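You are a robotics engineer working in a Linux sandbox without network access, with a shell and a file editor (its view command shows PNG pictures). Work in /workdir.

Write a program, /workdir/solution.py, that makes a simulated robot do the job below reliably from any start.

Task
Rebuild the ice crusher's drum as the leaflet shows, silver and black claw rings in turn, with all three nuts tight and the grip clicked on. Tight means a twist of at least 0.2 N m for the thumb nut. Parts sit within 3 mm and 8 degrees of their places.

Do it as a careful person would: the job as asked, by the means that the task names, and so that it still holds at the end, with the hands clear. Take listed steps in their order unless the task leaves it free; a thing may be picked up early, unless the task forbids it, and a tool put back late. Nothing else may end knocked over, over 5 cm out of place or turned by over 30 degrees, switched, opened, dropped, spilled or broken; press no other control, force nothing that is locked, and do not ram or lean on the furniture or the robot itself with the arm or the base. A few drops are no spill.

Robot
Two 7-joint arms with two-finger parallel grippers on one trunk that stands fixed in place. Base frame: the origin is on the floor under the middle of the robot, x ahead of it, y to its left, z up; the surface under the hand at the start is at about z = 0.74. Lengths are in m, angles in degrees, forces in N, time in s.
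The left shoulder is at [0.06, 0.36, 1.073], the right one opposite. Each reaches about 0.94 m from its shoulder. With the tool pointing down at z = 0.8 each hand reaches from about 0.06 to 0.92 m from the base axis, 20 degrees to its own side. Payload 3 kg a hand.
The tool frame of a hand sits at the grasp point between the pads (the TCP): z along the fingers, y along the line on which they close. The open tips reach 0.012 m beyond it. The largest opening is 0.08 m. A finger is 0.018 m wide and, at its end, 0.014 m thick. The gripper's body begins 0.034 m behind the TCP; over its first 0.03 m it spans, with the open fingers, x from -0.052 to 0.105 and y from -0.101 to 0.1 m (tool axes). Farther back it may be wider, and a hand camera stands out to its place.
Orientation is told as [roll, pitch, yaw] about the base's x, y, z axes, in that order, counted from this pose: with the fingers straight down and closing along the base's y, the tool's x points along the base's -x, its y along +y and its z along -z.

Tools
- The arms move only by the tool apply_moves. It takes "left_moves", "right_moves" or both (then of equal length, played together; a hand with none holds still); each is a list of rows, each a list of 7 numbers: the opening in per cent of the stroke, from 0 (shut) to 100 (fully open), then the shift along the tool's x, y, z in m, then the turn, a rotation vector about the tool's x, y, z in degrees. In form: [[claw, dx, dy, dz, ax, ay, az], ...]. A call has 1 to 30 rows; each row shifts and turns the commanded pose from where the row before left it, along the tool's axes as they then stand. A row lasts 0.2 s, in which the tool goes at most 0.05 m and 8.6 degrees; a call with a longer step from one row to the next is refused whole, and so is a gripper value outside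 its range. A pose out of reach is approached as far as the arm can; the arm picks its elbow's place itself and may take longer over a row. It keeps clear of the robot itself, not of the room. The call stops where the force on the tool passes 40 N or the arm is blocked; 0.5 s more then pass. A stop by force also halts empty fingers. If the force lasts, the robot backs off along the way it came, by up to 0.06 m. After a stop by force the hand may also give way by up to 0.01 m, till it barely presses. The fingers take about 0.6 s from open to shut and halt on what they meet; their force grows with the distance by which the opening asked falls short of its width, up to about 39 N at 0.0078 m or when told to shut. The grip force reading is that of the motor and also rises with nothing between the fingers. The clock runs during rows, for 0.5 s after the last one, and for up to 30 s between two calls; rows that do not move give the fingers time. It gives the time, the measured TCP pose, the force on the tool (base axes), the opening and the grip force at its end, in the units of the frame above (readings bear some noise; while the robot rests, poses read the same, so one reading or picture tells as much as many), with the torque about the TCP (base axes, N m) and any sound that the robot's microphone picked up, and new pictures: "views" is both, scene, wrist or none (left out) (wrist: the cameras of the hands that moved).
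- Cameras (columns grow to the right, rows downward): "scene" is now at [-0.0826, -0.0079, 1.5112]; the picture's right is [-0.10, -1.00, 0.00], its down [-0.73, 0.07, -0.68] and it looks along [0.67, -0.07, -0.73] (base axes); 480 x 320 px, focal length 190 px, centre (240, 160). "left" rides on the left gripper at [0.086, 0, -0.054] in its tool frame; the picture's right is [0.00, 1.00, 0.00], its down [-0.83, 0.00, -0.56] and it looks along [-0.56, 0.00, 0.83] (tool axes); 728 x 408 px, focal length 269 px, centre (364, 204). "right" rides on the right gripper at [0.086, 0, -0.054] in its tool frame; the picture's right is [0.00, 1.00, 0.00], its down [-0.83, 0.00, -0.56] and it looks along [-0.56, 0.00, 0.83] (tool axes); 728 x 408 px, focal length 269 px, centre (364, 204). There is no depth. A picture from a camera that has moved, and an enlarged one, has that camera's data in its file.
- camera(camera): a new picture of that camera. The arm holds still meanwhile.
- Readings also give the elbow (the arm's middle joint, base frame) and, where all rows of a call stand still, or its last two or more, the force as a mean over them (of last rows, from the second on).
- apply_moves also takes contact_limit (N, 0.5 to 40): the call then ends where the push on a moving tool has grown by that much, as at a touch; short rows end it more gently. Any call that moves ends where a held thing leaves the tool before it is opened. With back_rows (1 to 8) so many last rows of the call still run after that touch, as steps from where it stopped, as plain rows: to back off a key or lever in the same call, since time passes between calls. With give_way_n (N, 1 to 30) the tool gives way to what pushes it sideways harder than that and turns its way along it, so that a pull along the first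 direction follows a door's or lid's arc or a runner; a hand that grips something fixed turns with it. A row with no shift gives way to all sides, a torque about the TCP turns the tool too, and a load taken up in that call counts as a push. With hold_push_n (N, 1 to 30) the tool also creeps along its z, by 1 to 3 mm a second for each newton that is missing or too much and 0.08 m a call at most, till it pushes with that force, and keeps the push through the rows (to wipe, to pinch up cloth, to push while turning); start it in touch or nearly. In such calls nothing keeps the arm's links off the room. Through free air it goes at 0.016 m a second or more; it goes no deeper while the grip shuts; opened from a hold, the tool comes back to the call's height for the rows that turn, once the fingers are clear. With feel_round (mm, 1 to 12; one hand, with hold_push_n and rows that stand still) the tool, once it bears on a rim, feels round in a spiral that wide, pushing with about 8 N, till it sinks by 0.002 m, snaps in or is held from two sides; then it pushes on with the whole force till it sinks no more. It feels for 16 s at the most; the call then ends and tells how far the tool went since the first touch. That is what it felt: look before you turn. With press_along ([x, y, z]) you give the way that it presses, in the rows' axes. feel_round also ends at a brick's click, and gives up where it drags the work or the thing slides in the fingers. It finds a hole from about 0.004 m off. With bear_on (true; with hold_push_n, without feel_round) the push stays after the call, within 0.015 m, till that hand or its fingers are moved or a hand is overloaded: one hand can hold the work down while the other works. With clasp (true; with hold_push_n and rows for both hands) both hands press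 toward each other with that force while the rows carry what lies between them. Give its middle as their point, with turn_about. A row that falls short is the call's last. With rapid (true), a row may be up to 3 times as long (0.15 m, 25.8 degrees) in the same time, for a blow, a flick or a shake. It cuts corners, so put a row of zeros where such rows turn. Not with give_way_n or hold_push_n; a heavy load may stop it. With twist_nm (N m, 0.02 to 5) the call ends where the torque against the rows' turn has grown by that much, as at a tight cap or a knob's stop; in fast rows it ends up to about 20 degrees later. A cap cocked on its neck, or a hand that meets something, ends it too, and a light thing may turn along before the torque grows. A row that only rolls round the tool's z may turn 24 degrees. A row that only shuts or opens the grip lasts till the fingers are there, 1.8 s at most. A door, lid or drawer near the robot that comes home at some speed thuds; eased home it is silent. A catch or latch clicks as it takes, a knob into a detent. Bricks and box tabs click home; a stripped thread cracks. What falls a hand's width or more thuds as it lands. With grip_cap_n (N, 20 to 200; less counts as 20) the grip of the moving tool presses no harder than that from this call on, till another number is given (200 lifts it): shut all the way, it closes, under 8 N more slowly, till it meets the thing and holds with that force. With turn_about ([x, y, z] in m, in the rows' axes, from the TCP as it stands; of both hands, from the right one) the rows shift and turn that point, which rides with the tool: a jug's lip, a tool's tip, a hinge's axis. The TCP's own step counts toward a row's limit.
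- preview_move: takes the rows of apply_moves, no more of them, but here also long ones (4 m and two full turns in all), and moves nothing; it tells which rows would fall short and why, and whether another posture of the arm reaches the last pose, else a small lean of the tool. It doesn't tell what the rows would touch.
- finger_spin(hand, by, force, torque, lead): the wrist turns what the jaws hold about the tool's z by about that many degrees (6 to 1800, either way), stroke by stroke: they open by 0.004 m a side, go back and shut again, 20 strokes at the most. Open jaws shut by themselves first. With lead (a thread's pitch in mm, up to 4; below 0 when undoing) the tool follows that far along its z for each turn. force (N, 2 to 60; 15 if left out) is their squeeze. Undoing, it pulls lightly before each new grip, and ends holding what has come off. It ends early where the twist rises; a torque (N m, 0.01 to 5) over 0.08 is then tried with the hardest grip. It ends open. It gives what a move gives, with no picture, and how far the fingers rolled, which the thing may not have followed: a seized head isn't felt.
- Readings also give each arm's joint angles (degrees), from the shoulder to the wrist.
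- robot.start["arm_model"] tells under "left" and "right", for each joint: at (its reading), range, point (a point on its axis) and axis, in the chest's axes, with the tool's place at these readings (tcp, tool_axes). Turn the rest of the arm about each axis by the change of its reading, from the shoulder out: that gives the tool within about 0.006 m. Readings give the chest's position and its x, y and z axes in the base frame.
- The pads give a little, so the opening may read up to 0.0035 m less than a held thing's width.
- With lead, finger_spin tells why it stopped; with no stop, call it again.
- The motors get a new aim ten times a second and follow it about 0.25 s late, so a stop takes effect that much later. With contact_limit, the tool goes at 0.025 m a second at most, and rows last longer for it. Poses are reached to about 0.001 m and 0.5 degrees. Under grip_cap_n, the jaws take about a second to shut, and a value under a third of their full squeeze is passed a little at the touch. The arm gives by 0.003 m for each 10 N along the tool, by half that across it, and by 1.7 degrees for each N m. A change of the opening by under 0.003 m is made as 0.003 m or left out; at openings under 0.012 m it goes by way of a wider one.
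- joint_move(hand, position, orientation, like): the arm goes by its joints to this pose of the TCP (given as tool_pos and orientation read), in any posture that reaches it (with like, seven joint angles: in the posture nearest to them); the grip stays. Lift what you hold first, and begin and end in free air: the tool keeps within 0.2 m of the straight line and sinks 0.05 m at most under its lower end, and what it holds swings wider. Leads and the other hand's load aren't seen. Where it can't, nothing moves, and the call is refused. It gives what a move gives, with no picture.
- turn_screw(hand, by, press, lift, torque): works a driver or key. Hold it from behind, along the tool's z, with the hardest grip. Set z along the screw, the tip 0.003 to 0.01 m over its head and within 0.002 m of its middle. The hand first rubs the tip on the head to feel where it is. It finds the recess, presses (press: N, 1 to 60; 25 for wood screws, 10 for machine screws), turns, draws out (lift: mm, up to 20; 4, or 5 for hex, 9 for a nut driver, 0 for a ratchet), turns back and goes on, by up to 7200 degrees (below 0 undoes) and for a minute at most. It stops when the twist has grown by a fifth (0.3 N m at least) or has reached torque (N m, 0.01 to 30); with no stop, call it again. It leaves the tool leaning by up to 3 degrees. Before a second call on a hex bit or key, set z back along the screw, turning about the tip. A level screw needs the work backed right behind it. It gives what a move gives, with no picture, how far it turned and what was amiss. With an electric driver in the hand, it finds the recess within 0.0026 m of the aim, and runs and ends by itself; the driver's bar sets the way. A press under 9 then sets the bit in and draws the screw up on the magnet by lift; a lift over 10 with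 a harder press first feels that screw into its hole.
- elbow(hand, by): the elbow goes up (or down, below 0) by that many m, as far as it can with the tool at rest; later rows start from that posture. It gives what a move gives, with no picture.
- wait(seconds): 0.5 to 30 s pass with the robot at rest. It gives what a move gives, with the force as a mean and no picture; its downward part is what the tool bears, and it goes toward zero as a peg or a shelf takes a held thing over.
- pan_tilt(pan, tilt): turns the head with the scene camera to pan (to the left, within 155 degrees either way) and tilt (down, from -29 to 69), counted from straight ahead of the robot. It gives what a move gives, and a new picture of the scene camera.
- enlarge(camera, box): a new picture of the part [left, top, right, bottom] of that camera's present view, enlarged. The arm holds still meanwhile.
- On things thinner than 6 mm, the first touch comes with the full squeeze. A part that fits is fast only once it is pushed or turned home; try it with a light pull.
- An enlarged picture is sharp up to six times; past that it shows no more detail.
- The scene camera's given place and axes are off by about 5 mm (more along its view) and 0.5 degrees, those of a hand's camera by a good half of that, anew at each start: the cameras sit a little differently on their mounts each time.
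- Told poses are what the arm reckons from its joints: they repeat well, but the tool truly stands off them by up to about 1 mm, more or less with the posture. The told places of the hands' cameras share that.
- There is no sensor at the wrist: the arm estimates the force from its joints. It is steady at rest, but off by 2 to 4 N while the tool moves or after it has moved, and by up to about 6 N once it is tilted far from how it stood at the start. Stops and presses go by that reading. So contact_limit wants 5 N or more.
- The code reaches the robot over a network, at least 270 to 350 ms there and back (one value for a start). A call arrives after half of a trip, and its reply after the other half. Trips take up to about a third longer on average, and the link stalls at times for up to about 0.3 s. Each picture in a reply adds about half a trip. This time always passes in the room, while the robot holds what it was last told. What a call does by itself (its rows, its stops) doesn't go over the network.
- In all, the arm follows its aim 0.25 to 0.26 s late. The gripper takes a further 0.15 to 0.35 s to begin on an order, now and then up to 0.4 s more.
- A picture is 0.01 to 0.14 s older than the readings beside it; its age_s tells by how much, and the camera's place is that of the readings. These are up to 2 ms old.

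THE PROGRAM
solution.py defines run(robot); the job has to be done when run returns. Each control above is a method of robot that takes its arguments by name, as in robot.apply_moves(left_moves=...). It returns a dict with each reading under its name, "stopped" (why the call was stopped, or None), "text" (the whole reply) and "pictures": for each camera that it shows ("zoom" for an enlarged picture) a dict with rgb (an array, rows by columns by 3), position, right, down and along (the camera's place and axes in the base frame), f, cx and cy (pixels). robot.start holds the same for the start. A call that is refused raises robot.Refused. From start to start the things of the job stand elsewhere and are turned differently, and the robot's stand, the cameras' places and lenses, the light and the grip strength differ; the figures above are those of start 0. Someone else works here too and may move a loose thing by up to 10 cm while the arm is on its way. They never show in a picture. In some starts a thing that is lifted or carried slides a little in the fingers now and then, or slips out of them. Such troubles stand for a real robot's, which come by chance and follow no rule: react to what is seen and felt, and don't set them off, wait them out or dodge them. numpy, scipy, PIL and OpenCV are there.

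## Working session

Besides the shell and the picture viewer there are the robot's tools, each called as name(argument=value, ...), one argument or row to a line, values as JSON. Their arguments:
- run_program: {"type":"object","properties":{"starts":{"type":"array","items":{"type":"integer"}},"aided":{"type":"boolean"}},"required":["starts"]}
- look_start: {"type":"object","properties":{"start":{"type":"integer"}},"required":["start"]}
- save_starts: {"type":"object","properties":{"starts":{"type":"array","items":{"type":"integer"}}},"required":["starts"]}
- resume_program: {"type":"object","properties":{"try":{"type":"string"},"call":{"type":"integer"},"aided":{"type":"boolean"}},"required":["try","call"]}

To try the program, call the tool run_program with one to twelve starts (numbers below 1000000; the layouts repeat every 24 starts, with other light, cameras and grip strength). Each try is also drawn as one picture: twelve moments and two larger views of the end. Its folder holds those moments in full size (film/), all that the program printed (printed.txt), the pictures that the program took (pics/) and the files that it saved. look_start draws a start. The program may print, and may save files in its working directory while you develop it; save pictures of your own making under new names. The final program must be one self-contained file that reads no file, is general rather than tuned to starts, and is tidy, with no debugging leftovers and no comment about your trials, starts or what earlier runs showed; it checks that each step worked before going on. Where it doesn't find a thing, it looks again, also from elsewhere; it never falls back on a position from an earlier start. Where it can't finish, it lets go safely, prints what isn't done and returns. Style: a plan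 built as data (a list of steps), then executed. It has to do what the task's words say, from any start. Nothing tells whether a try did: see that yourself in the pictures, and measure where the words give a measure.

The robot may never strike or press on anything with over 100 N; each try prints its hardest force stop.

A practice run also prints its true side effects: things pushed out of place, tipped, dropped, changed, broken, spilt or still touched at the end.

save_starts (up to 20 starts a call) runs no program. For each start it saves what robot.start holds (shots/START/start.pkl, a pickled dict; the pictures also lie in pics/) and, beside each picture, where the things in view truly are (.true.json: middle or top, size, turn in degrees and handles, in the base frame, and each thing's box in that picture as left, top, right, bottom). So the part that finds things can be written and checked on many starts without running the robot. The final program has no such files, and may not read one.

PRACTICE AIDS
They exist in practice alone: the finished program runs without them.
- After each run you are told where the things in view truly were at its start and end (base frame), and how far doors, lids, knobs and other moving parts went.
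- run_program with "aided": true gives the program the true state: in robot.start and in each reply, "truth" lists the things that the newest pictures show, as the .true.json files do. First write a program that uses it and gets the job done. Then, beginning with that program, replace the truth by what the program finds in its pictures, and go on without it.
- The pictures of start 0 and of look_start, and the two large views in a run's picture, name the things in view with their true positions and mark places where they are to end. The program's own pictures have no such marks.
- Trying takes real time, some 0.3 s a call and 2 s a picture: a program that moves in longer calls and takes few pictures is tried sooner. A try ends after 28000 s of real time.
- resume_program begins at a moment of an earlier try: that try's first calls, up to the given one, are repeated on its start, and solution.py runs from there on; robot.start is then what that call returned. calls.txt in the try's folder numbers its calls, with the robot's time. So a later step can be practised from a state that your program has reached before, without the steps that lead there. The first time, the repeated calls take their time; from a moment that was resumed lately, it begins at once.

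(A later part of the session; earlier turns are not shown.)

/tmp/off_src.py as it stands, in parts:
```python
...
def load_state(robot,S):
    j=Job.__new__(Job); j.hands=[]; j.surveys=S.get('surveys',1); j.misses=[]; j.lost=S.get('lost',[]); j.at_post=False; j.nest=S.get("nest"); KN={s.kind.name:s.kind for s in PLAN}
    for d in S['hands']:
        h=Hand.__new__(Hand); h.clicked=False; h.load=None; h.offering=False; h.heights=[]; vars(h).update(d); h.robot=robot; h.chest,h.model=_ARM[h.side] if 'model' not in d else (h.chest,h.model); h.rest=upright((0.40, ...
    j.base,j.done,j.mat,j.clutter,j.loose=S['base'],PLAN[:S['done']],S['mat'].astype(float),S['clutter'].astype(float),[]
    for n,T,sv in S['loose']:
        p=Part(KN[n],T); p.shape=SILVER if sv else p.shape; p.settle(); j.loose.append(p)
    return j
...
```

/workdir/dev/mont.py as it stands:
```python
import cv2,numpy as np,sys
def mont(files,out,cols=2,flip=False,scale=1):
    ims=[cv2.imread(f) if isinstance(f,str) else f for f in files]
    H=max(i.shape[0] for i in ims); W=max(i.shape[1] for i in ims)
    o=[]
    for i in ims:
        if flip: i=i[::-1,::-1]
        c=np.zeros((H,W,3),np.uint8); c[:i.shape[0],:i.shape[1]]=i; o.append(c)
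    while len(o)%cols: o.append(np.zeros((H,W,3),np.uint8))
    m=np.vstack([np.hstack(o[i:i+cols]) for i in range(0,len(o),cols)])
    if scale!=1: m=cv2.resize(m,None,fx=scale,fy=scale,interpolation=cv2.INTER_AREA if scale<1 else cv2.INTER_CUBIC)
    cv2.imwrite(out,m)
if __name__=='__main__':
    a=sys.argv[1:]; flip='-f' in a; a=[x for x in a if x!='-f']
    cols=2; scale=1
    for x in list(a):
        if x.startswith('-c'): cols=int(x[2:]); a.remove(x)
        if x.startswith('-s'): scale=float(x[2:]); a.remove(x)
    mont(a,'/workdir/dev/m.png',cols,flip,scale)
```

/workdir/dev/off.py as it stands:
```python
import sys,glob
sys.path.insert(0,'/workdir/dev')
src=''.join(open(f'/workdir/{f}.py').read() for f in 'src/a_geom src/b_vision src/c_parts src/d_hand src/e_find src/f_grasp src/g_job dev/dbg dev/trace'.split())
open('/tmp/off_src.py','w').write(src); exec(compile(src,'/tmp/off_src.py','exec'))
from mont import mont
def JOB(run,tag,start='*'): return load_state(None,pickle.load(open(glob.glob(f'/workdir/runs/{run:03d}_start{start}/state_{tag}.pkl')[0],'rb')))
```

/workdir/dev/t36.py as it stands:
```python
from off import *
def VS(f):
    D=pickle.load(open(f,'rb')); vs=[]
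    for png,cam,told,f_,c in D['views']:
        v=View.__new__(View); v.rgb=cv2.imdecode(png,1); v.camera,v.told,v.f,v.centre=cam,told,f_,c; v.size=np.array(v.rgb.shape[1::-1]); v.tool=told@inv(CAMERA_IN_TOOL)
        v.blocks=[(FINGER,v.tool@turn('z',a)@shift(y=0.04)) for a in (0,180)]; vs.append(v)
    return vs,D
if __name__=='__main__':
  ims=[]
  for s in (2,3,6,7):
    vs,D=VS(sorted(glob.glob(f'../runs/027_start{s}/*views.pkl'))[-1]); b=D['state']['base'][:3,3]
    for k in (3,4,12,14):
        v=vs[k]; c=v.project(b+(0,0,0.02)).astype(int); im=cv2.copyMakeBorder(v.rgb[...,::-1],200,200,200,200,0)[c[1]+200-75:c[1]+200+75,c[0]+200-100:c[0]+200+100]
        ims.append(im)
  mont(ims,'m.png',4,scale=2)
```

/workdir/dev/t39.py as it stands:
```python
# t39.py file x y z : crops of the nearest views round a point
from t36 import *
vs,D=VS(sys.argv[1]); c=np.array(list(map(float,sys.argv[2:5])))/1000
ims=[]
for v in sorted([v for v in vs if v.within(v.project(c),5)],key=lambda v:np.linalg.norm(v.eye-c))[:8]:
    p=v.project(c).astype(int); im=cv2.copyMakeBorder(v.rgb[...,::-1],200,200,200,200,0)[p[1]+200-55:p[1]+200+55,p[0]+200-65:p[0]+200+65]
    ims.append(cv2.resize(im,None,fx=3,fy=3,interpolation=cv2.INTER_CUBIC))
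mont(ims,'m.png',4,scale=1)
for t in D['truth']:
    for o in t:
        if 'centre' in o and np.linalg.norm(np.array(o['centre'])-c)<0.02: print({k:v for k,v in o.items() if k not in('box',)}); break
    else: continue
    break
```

View /workdir/dev/m.png

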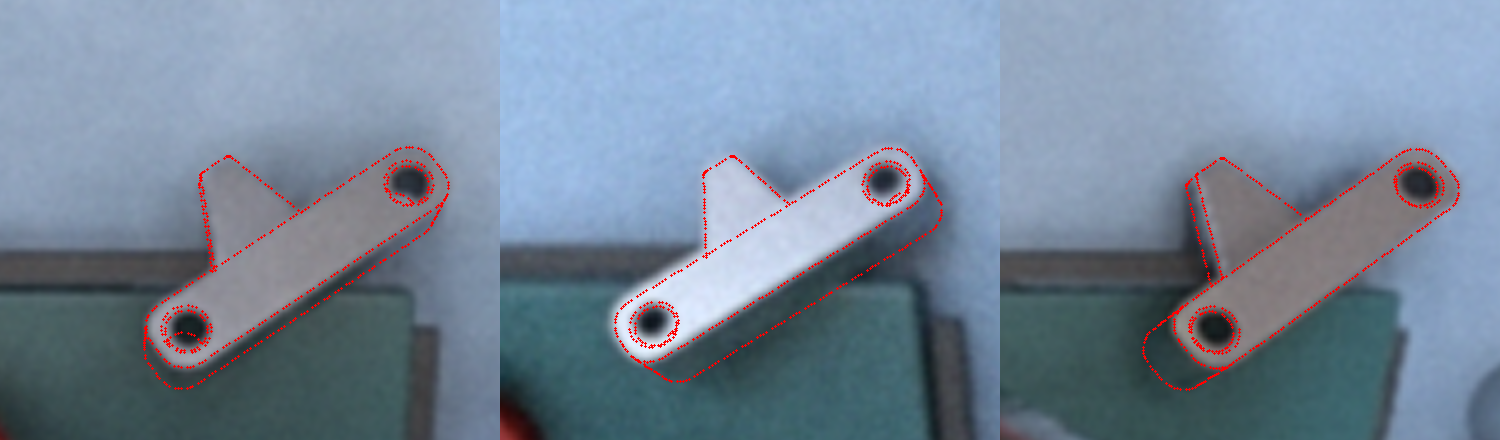

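```bash
cd /workdir/dev && python3 t39.py ../runs/027_start7/d013_views.pkl 873 222 758; cp m.png m1.png;  python3 t39.py ../runs/027_start3/d011_views.pkl 816 -20 760; python3 mont.py -c1 m1.png m.png
```

```text
{'name': 'silver claw ring', 'centre': [0.873, 0.222, 0.758], 'size': [0.066, 0.065, 0.014], 'yaw': 163.0, 'tilt': 20, 'foot_top_z': [0.738, 0.778]}
```

View /workdir/dev/m.png

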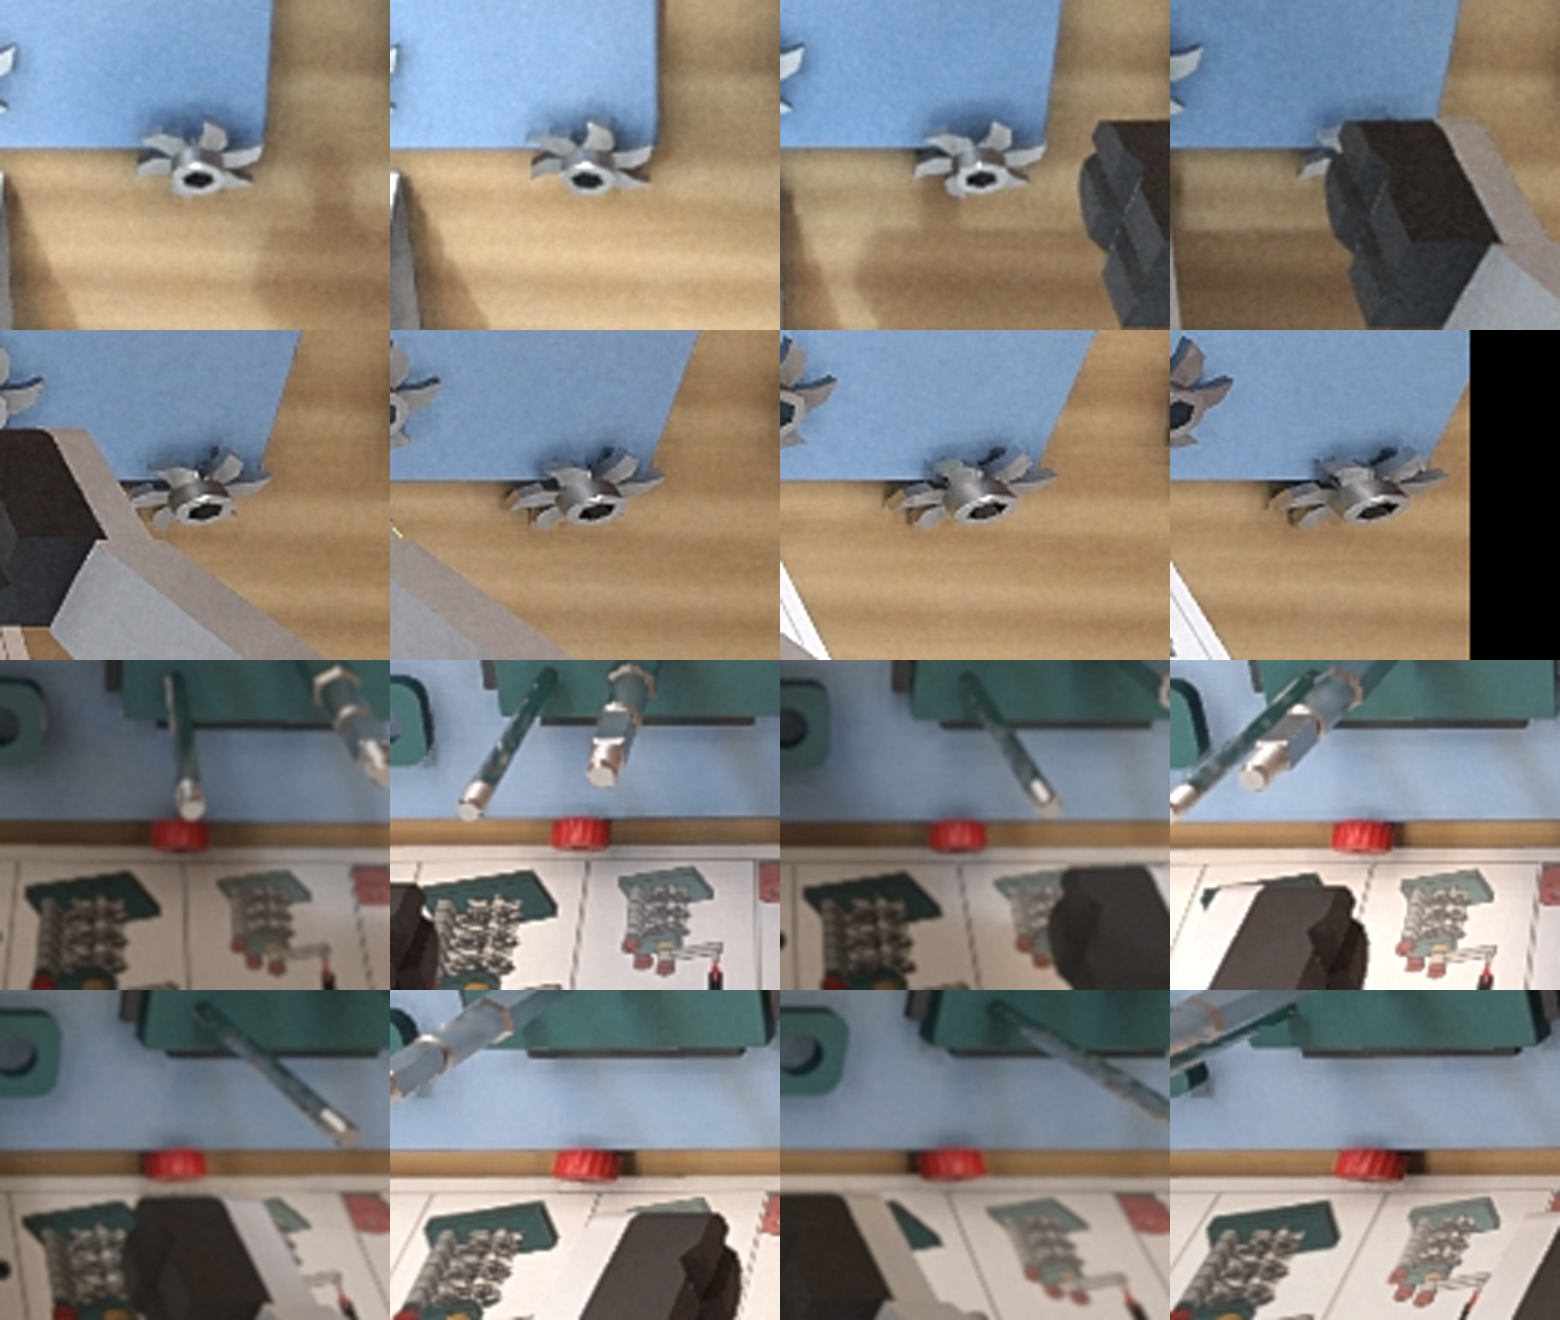

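```bash
cd /workdir/dev && cat > t41.py <<'E'
from off import *
for s in range(12):
    j=load_state(None,pickle.load(open(f'lay/{s}/state_00.pkl','rb'))); c=j.clutter
    k=(np.abs(c[:,1])<0.45); t=c[k&(c[:,2]>0.9)]
    print(s,np.round(j.base[:3,3],3),'mat x %.2f..%.2f y %.2f..%.2f'%(j.mat[:,0].min(),j.mat[:,0].max(),j.mat[:,1].min(),j.mat[:,1].max()),'max z %.3f'%c[k,2].max(),'tall',np.round(t.min(0),2) if len(t) else '',np.round(t.max(0),2) if len(t) else '')
E
python3 t41.py; python3 mont.py -c4 $(for s in 0 1 2 3 4 5 6 7 8 9 10 11; do ls ../shots/$s/pics/*scene.png | head -1; done)
```

```text
0 [ 0.71 -0.04  0.77] mat x 0.52..0.82 y -0.37..0.30 max z 0.887 tall  
1 [0.76 0.02 0.77] mat x 0.57..0.86 y -0.32..0.35 max z 0.933 tall [0.38 0.08 0.92] [0.41 0.1  0.93]
2 [0.71 0.07 0.76] mat x 0.52..0.82 y -0.28..0.40 max z 0.928 tall [0.38 0.02 0.92] [0.4  0.04 0.93]
3 [0.71 0.02 0.76] mat x 0.52..0.82 y -0.32..0.35 max z 0.928 tall [0.83 0.27 0.93] [0.83 0.27 0.93]
4 [ 0.71 -0.04  0.77] mat x 0.52..0.82 y -0.37..0.30 max z 0.892 tall  
5 [0.71 0.07 0.77] mat x 0.52..0.82 y -0.27..0.40 max z 0.892 tall  
6 [ 0.71 -0.03  0.77] mat x 0.52..0.82 y -0.37..0.30 max z 0.928 tall [ 0.38 -0.02  0.92] [ 0.44 -0.01  0.93]
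7 [ 0.76 -0.09  0.77] mat x 0.57..0.86 y -0.42..0.25 max z 0.952 tall [ 0.39 -0.39  0.93] [ 0.48 -0.1   0.95]
8 [ 0.71 -0.08  0.77] mat x 0.52..0.82 y -0.42..0.25 max z 0.933 tall [0.38 0.32 0.92] [0.42 0.35 0.93]
9 [ 0.71 -0.09  0.77] mat x 0.52..0.82 y -0.42..0.25 max z 0.933 tall [ 0.42 -0.02  0.93] [ 0.43 -0.01  0.93]
10 [0.71 0.06 0.77] mat x 0.52..0.81 y -0.27..0.40 max z 0.928 tall [ 0.38 -0.24  0.93] [ 0.39 -0.24  0.93]
11 [0.71 0.07 0.76] mat x 0.52..0.82 y -0.27..0.41 max z 0.973 tall [ 0.73 -0.28  0.97] [ 0.74 -0.28  0.97]
```

View /workdir/dev/m.png

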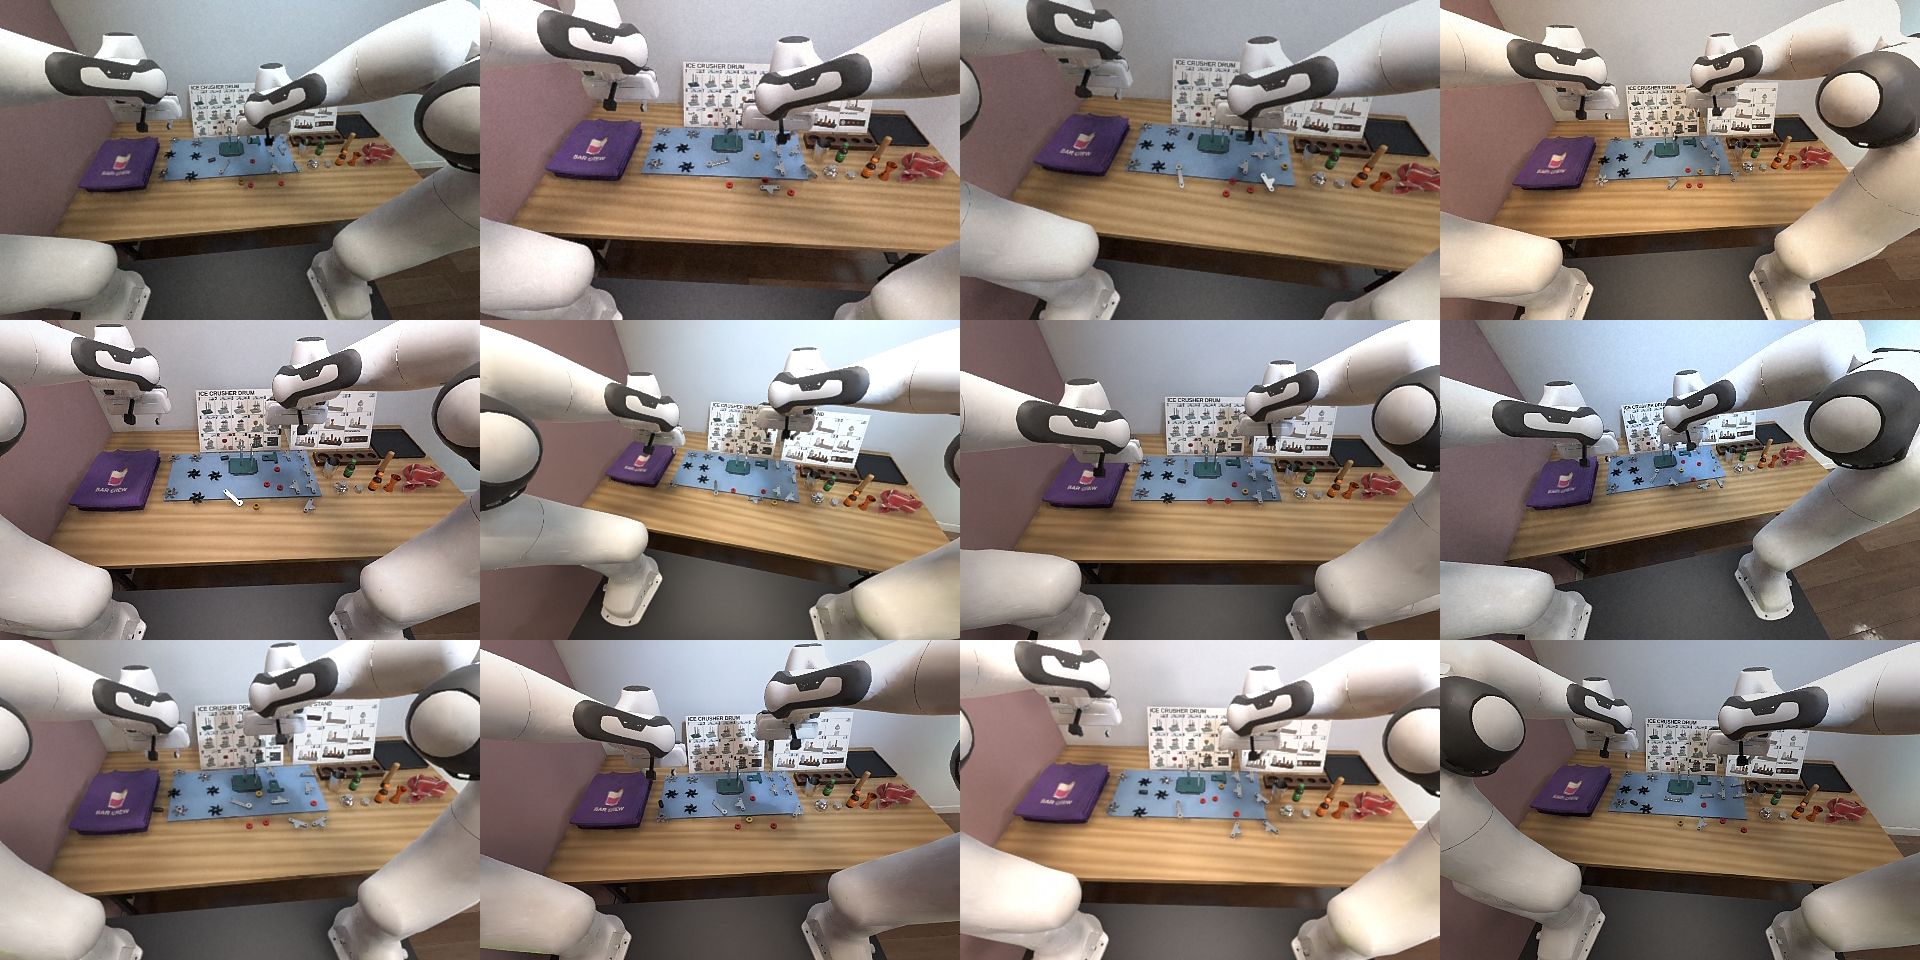

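```bash
cd /workdir/dev && python3 - <<'E'
import json,glob
f=glob.glob('../shots/4/pics/*scene.true.json')[0]
d=json.load(open(f)); 
for o in (d if isinstance(d,list) else d.get('things',d)): print(str(o)[:170])
E
cat > t42.py <<'E'
from off import *
j=load_state(None,pickle.load(open(f'lay/4/state_00.pkl','rb'))); c=j.clutter; b=j.base[:3,3]
k=c[(np.abs(c[:,1]-b[1])<0.12)&(c[:,0]>b[0]+0.1)]
for z in np.arange(0.75,0.9,0.02):
    m=k[np.abs(k[:,2]-z)<0.01]
    if len(m): print('%.2f'%z,len(m),np.round(np.percentile(m[:,0],[10,50,90])-b[0],3))
import json,glob
d=json.load(open(glob.glob('../shots/4/pics/*scene.json')[0])); print(d)
E
python3 t42.py; python3 mont.py -c1 -s3 ../shots/4/pics/*scene.png
```

```text
{'name': 'silver claw ring', 'centre': [0.554, 0.28, 0.759], 'size': [0.066, 0.065, 0.014], 'yaw': -33.0, 'tilt': 0, 'foot_top_z': [0.752, 0.766], 'box': [162, 168, 178, 
{'name': 'comb piece', 'centre': [0.562, -0.259, 0.759], 'size': [0.04, 0.075, 0.014], 'yaw': -87.0, 'tilt': 0, 'foot_top_z': [0.752, 0.766], 'box': [289, 160, 300, 175]}
{'name': 'black claw ring', 'centre': [0.651, 0.09, 0.759], 'size': [0.065, 0.066, 0.014], 'yaw': 109.0, 'tilt': 0, 'foot_top_z': [0.752, 0.766], 'box': [208, 151, 222, 1
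{'name': 'comb piece', 'centre': [0.564, -0.331, 0.759], 'size': [0.04, 0.075, 0.014], 'yaw': -94.0, 'tilt': 0, 'foot_top_z': [0.752, 0.766], 'box': [305, 159, 316, 174]}
{'name': 'silver claw ring', 'centre': [0.784, 0.301, 0.759], 'size': [0.066, 0.065, 0.014], 'yaw': 130.0, 'tilt': 4, 'foot_top_z': [0.749, 0.769], 'box': [168, 134, 181,
{'name': 'comb piece', 'centre': [0.464, -0.312, 0.747], 'size': [0.04, 0.075, 0.014], 'yaw': 55.0, 'tilt': 0, 'foot_top_z': [0.74, 0.754], 'box': [303, 178, 316, 193]}
{'name': 'black claw ring', 'centre': [0.524, 0.162, 0.759], 'size': [0.065, 0.066, 0.014], 'yaw': 63.0, 'tilt': 0, 'foot_top_z': [0.752, 0.766], 'box': [189, 172, 205, 1
{'name': 'comb piece', 'centre': [0.668, -0.331, 0.759], 'size': [0.04, 0.075, 0.014], 'yaw': -88.0, 'tilt': 0, 'foot_top_z': [0.752, 0.766], 'box': [300, 143, 311, 157]}
{'name': 'silver claw ring', 'centre': [0.78, 0.193, 0.759], 'size': [0.066, 0.065, 0.014], 'yaw': -99.0, 'tilt': 0, 'foot_top_z': [0.752, 0.766], 'box': [189, 134, 202, 
{'name': 'comb piece', 'centre': [0.772, -0.259, 0.759], 'size': [0.04, 0.075, 0.014], 'yaw': -86.0, 'tilt': 0, 'foot_top_z': [0.752, 0.766], 'box': [282, 130, 291, 142]}
{'name': 'black claw ring', 'centre': [0.668, 0.189, 0.759], 'size': [0.065, 0.066, 0.014], 'yaw': 93.0, 'tilt': 0, 'foot_top_z': [0.752, 0.766], 'box': [187, 149, 201, 1
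{'name': 'comb piece', 'centre': [0.774, -0.331, 0.759], 'size': [0.04, 0.075, 0.014], 'yaw': -93.0, 'tilt': 0, 'foot_top_z': [0.752, 0.766], 'box': [296, 129, 305, 141]}
{'name': 'top plate', 'centre': [0.763, -0.179, 0.757], 'size': [0.078, 0.078, 0.01], 'yaw': -90.0, 'tilt': 0, 'foot_top_z': [0.752, 0.762], 'box': [262, 132, 278, 144]}
{'name': 'brass bush', 'centre': [0.469, -0.086, 0.751], 'size': [0.028, 0.028, 0.022], 'yaw': -117.0, 'tilt': 0, 'foot_top_z': [0.74, 0.762], 'box': [253, 183, 260, 190]
{'name': 'crank arm', 'centre': [0.513, 0.01, 0.766], 'size': [0.102, 0.023, 0.03], 'yaw': -133.0, 'tilt': 18, 'foot_top_z': [0.739, 0.794], 'box': [223, 169, 243, 187]}
{'name': 'thumb nut', 'centre': [0.584, -0.143, 0.758], 'size': [0.027, 0.027, 0.012], 'yaw': 3.0, 'tilt': 0, 'foot_top_z': [0.752, 0.764], 'box': [264, 162, 270, 168]}
0.75 197 [0.12 0.13 0.14]
0.77 599 [0.12 0.14 0.15]
0.79 348 [0.15 0.15 0.16]
0.81 329 [0.16 0.17 0.17]
0.83 306 [0.17 0.18 0.18]
0.85 245 [0.18 0.19 0.2 ]
0.87 273 [0.2  0.2  0.21]
0.89 85 [0.2  0.21 0.21]
{'position': [-0.0822, -0.0031, 1.5113], 'right': [-0.0381, -0.9993, 0.0], 'down': [-0.7333, 0.028, -0.6793], 'along': [0.6788, -0.0259, -0.7338], 'f': 225.9, 'cx': 240.0, 'cy': 160.0, 'age_s': 0.037}
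```

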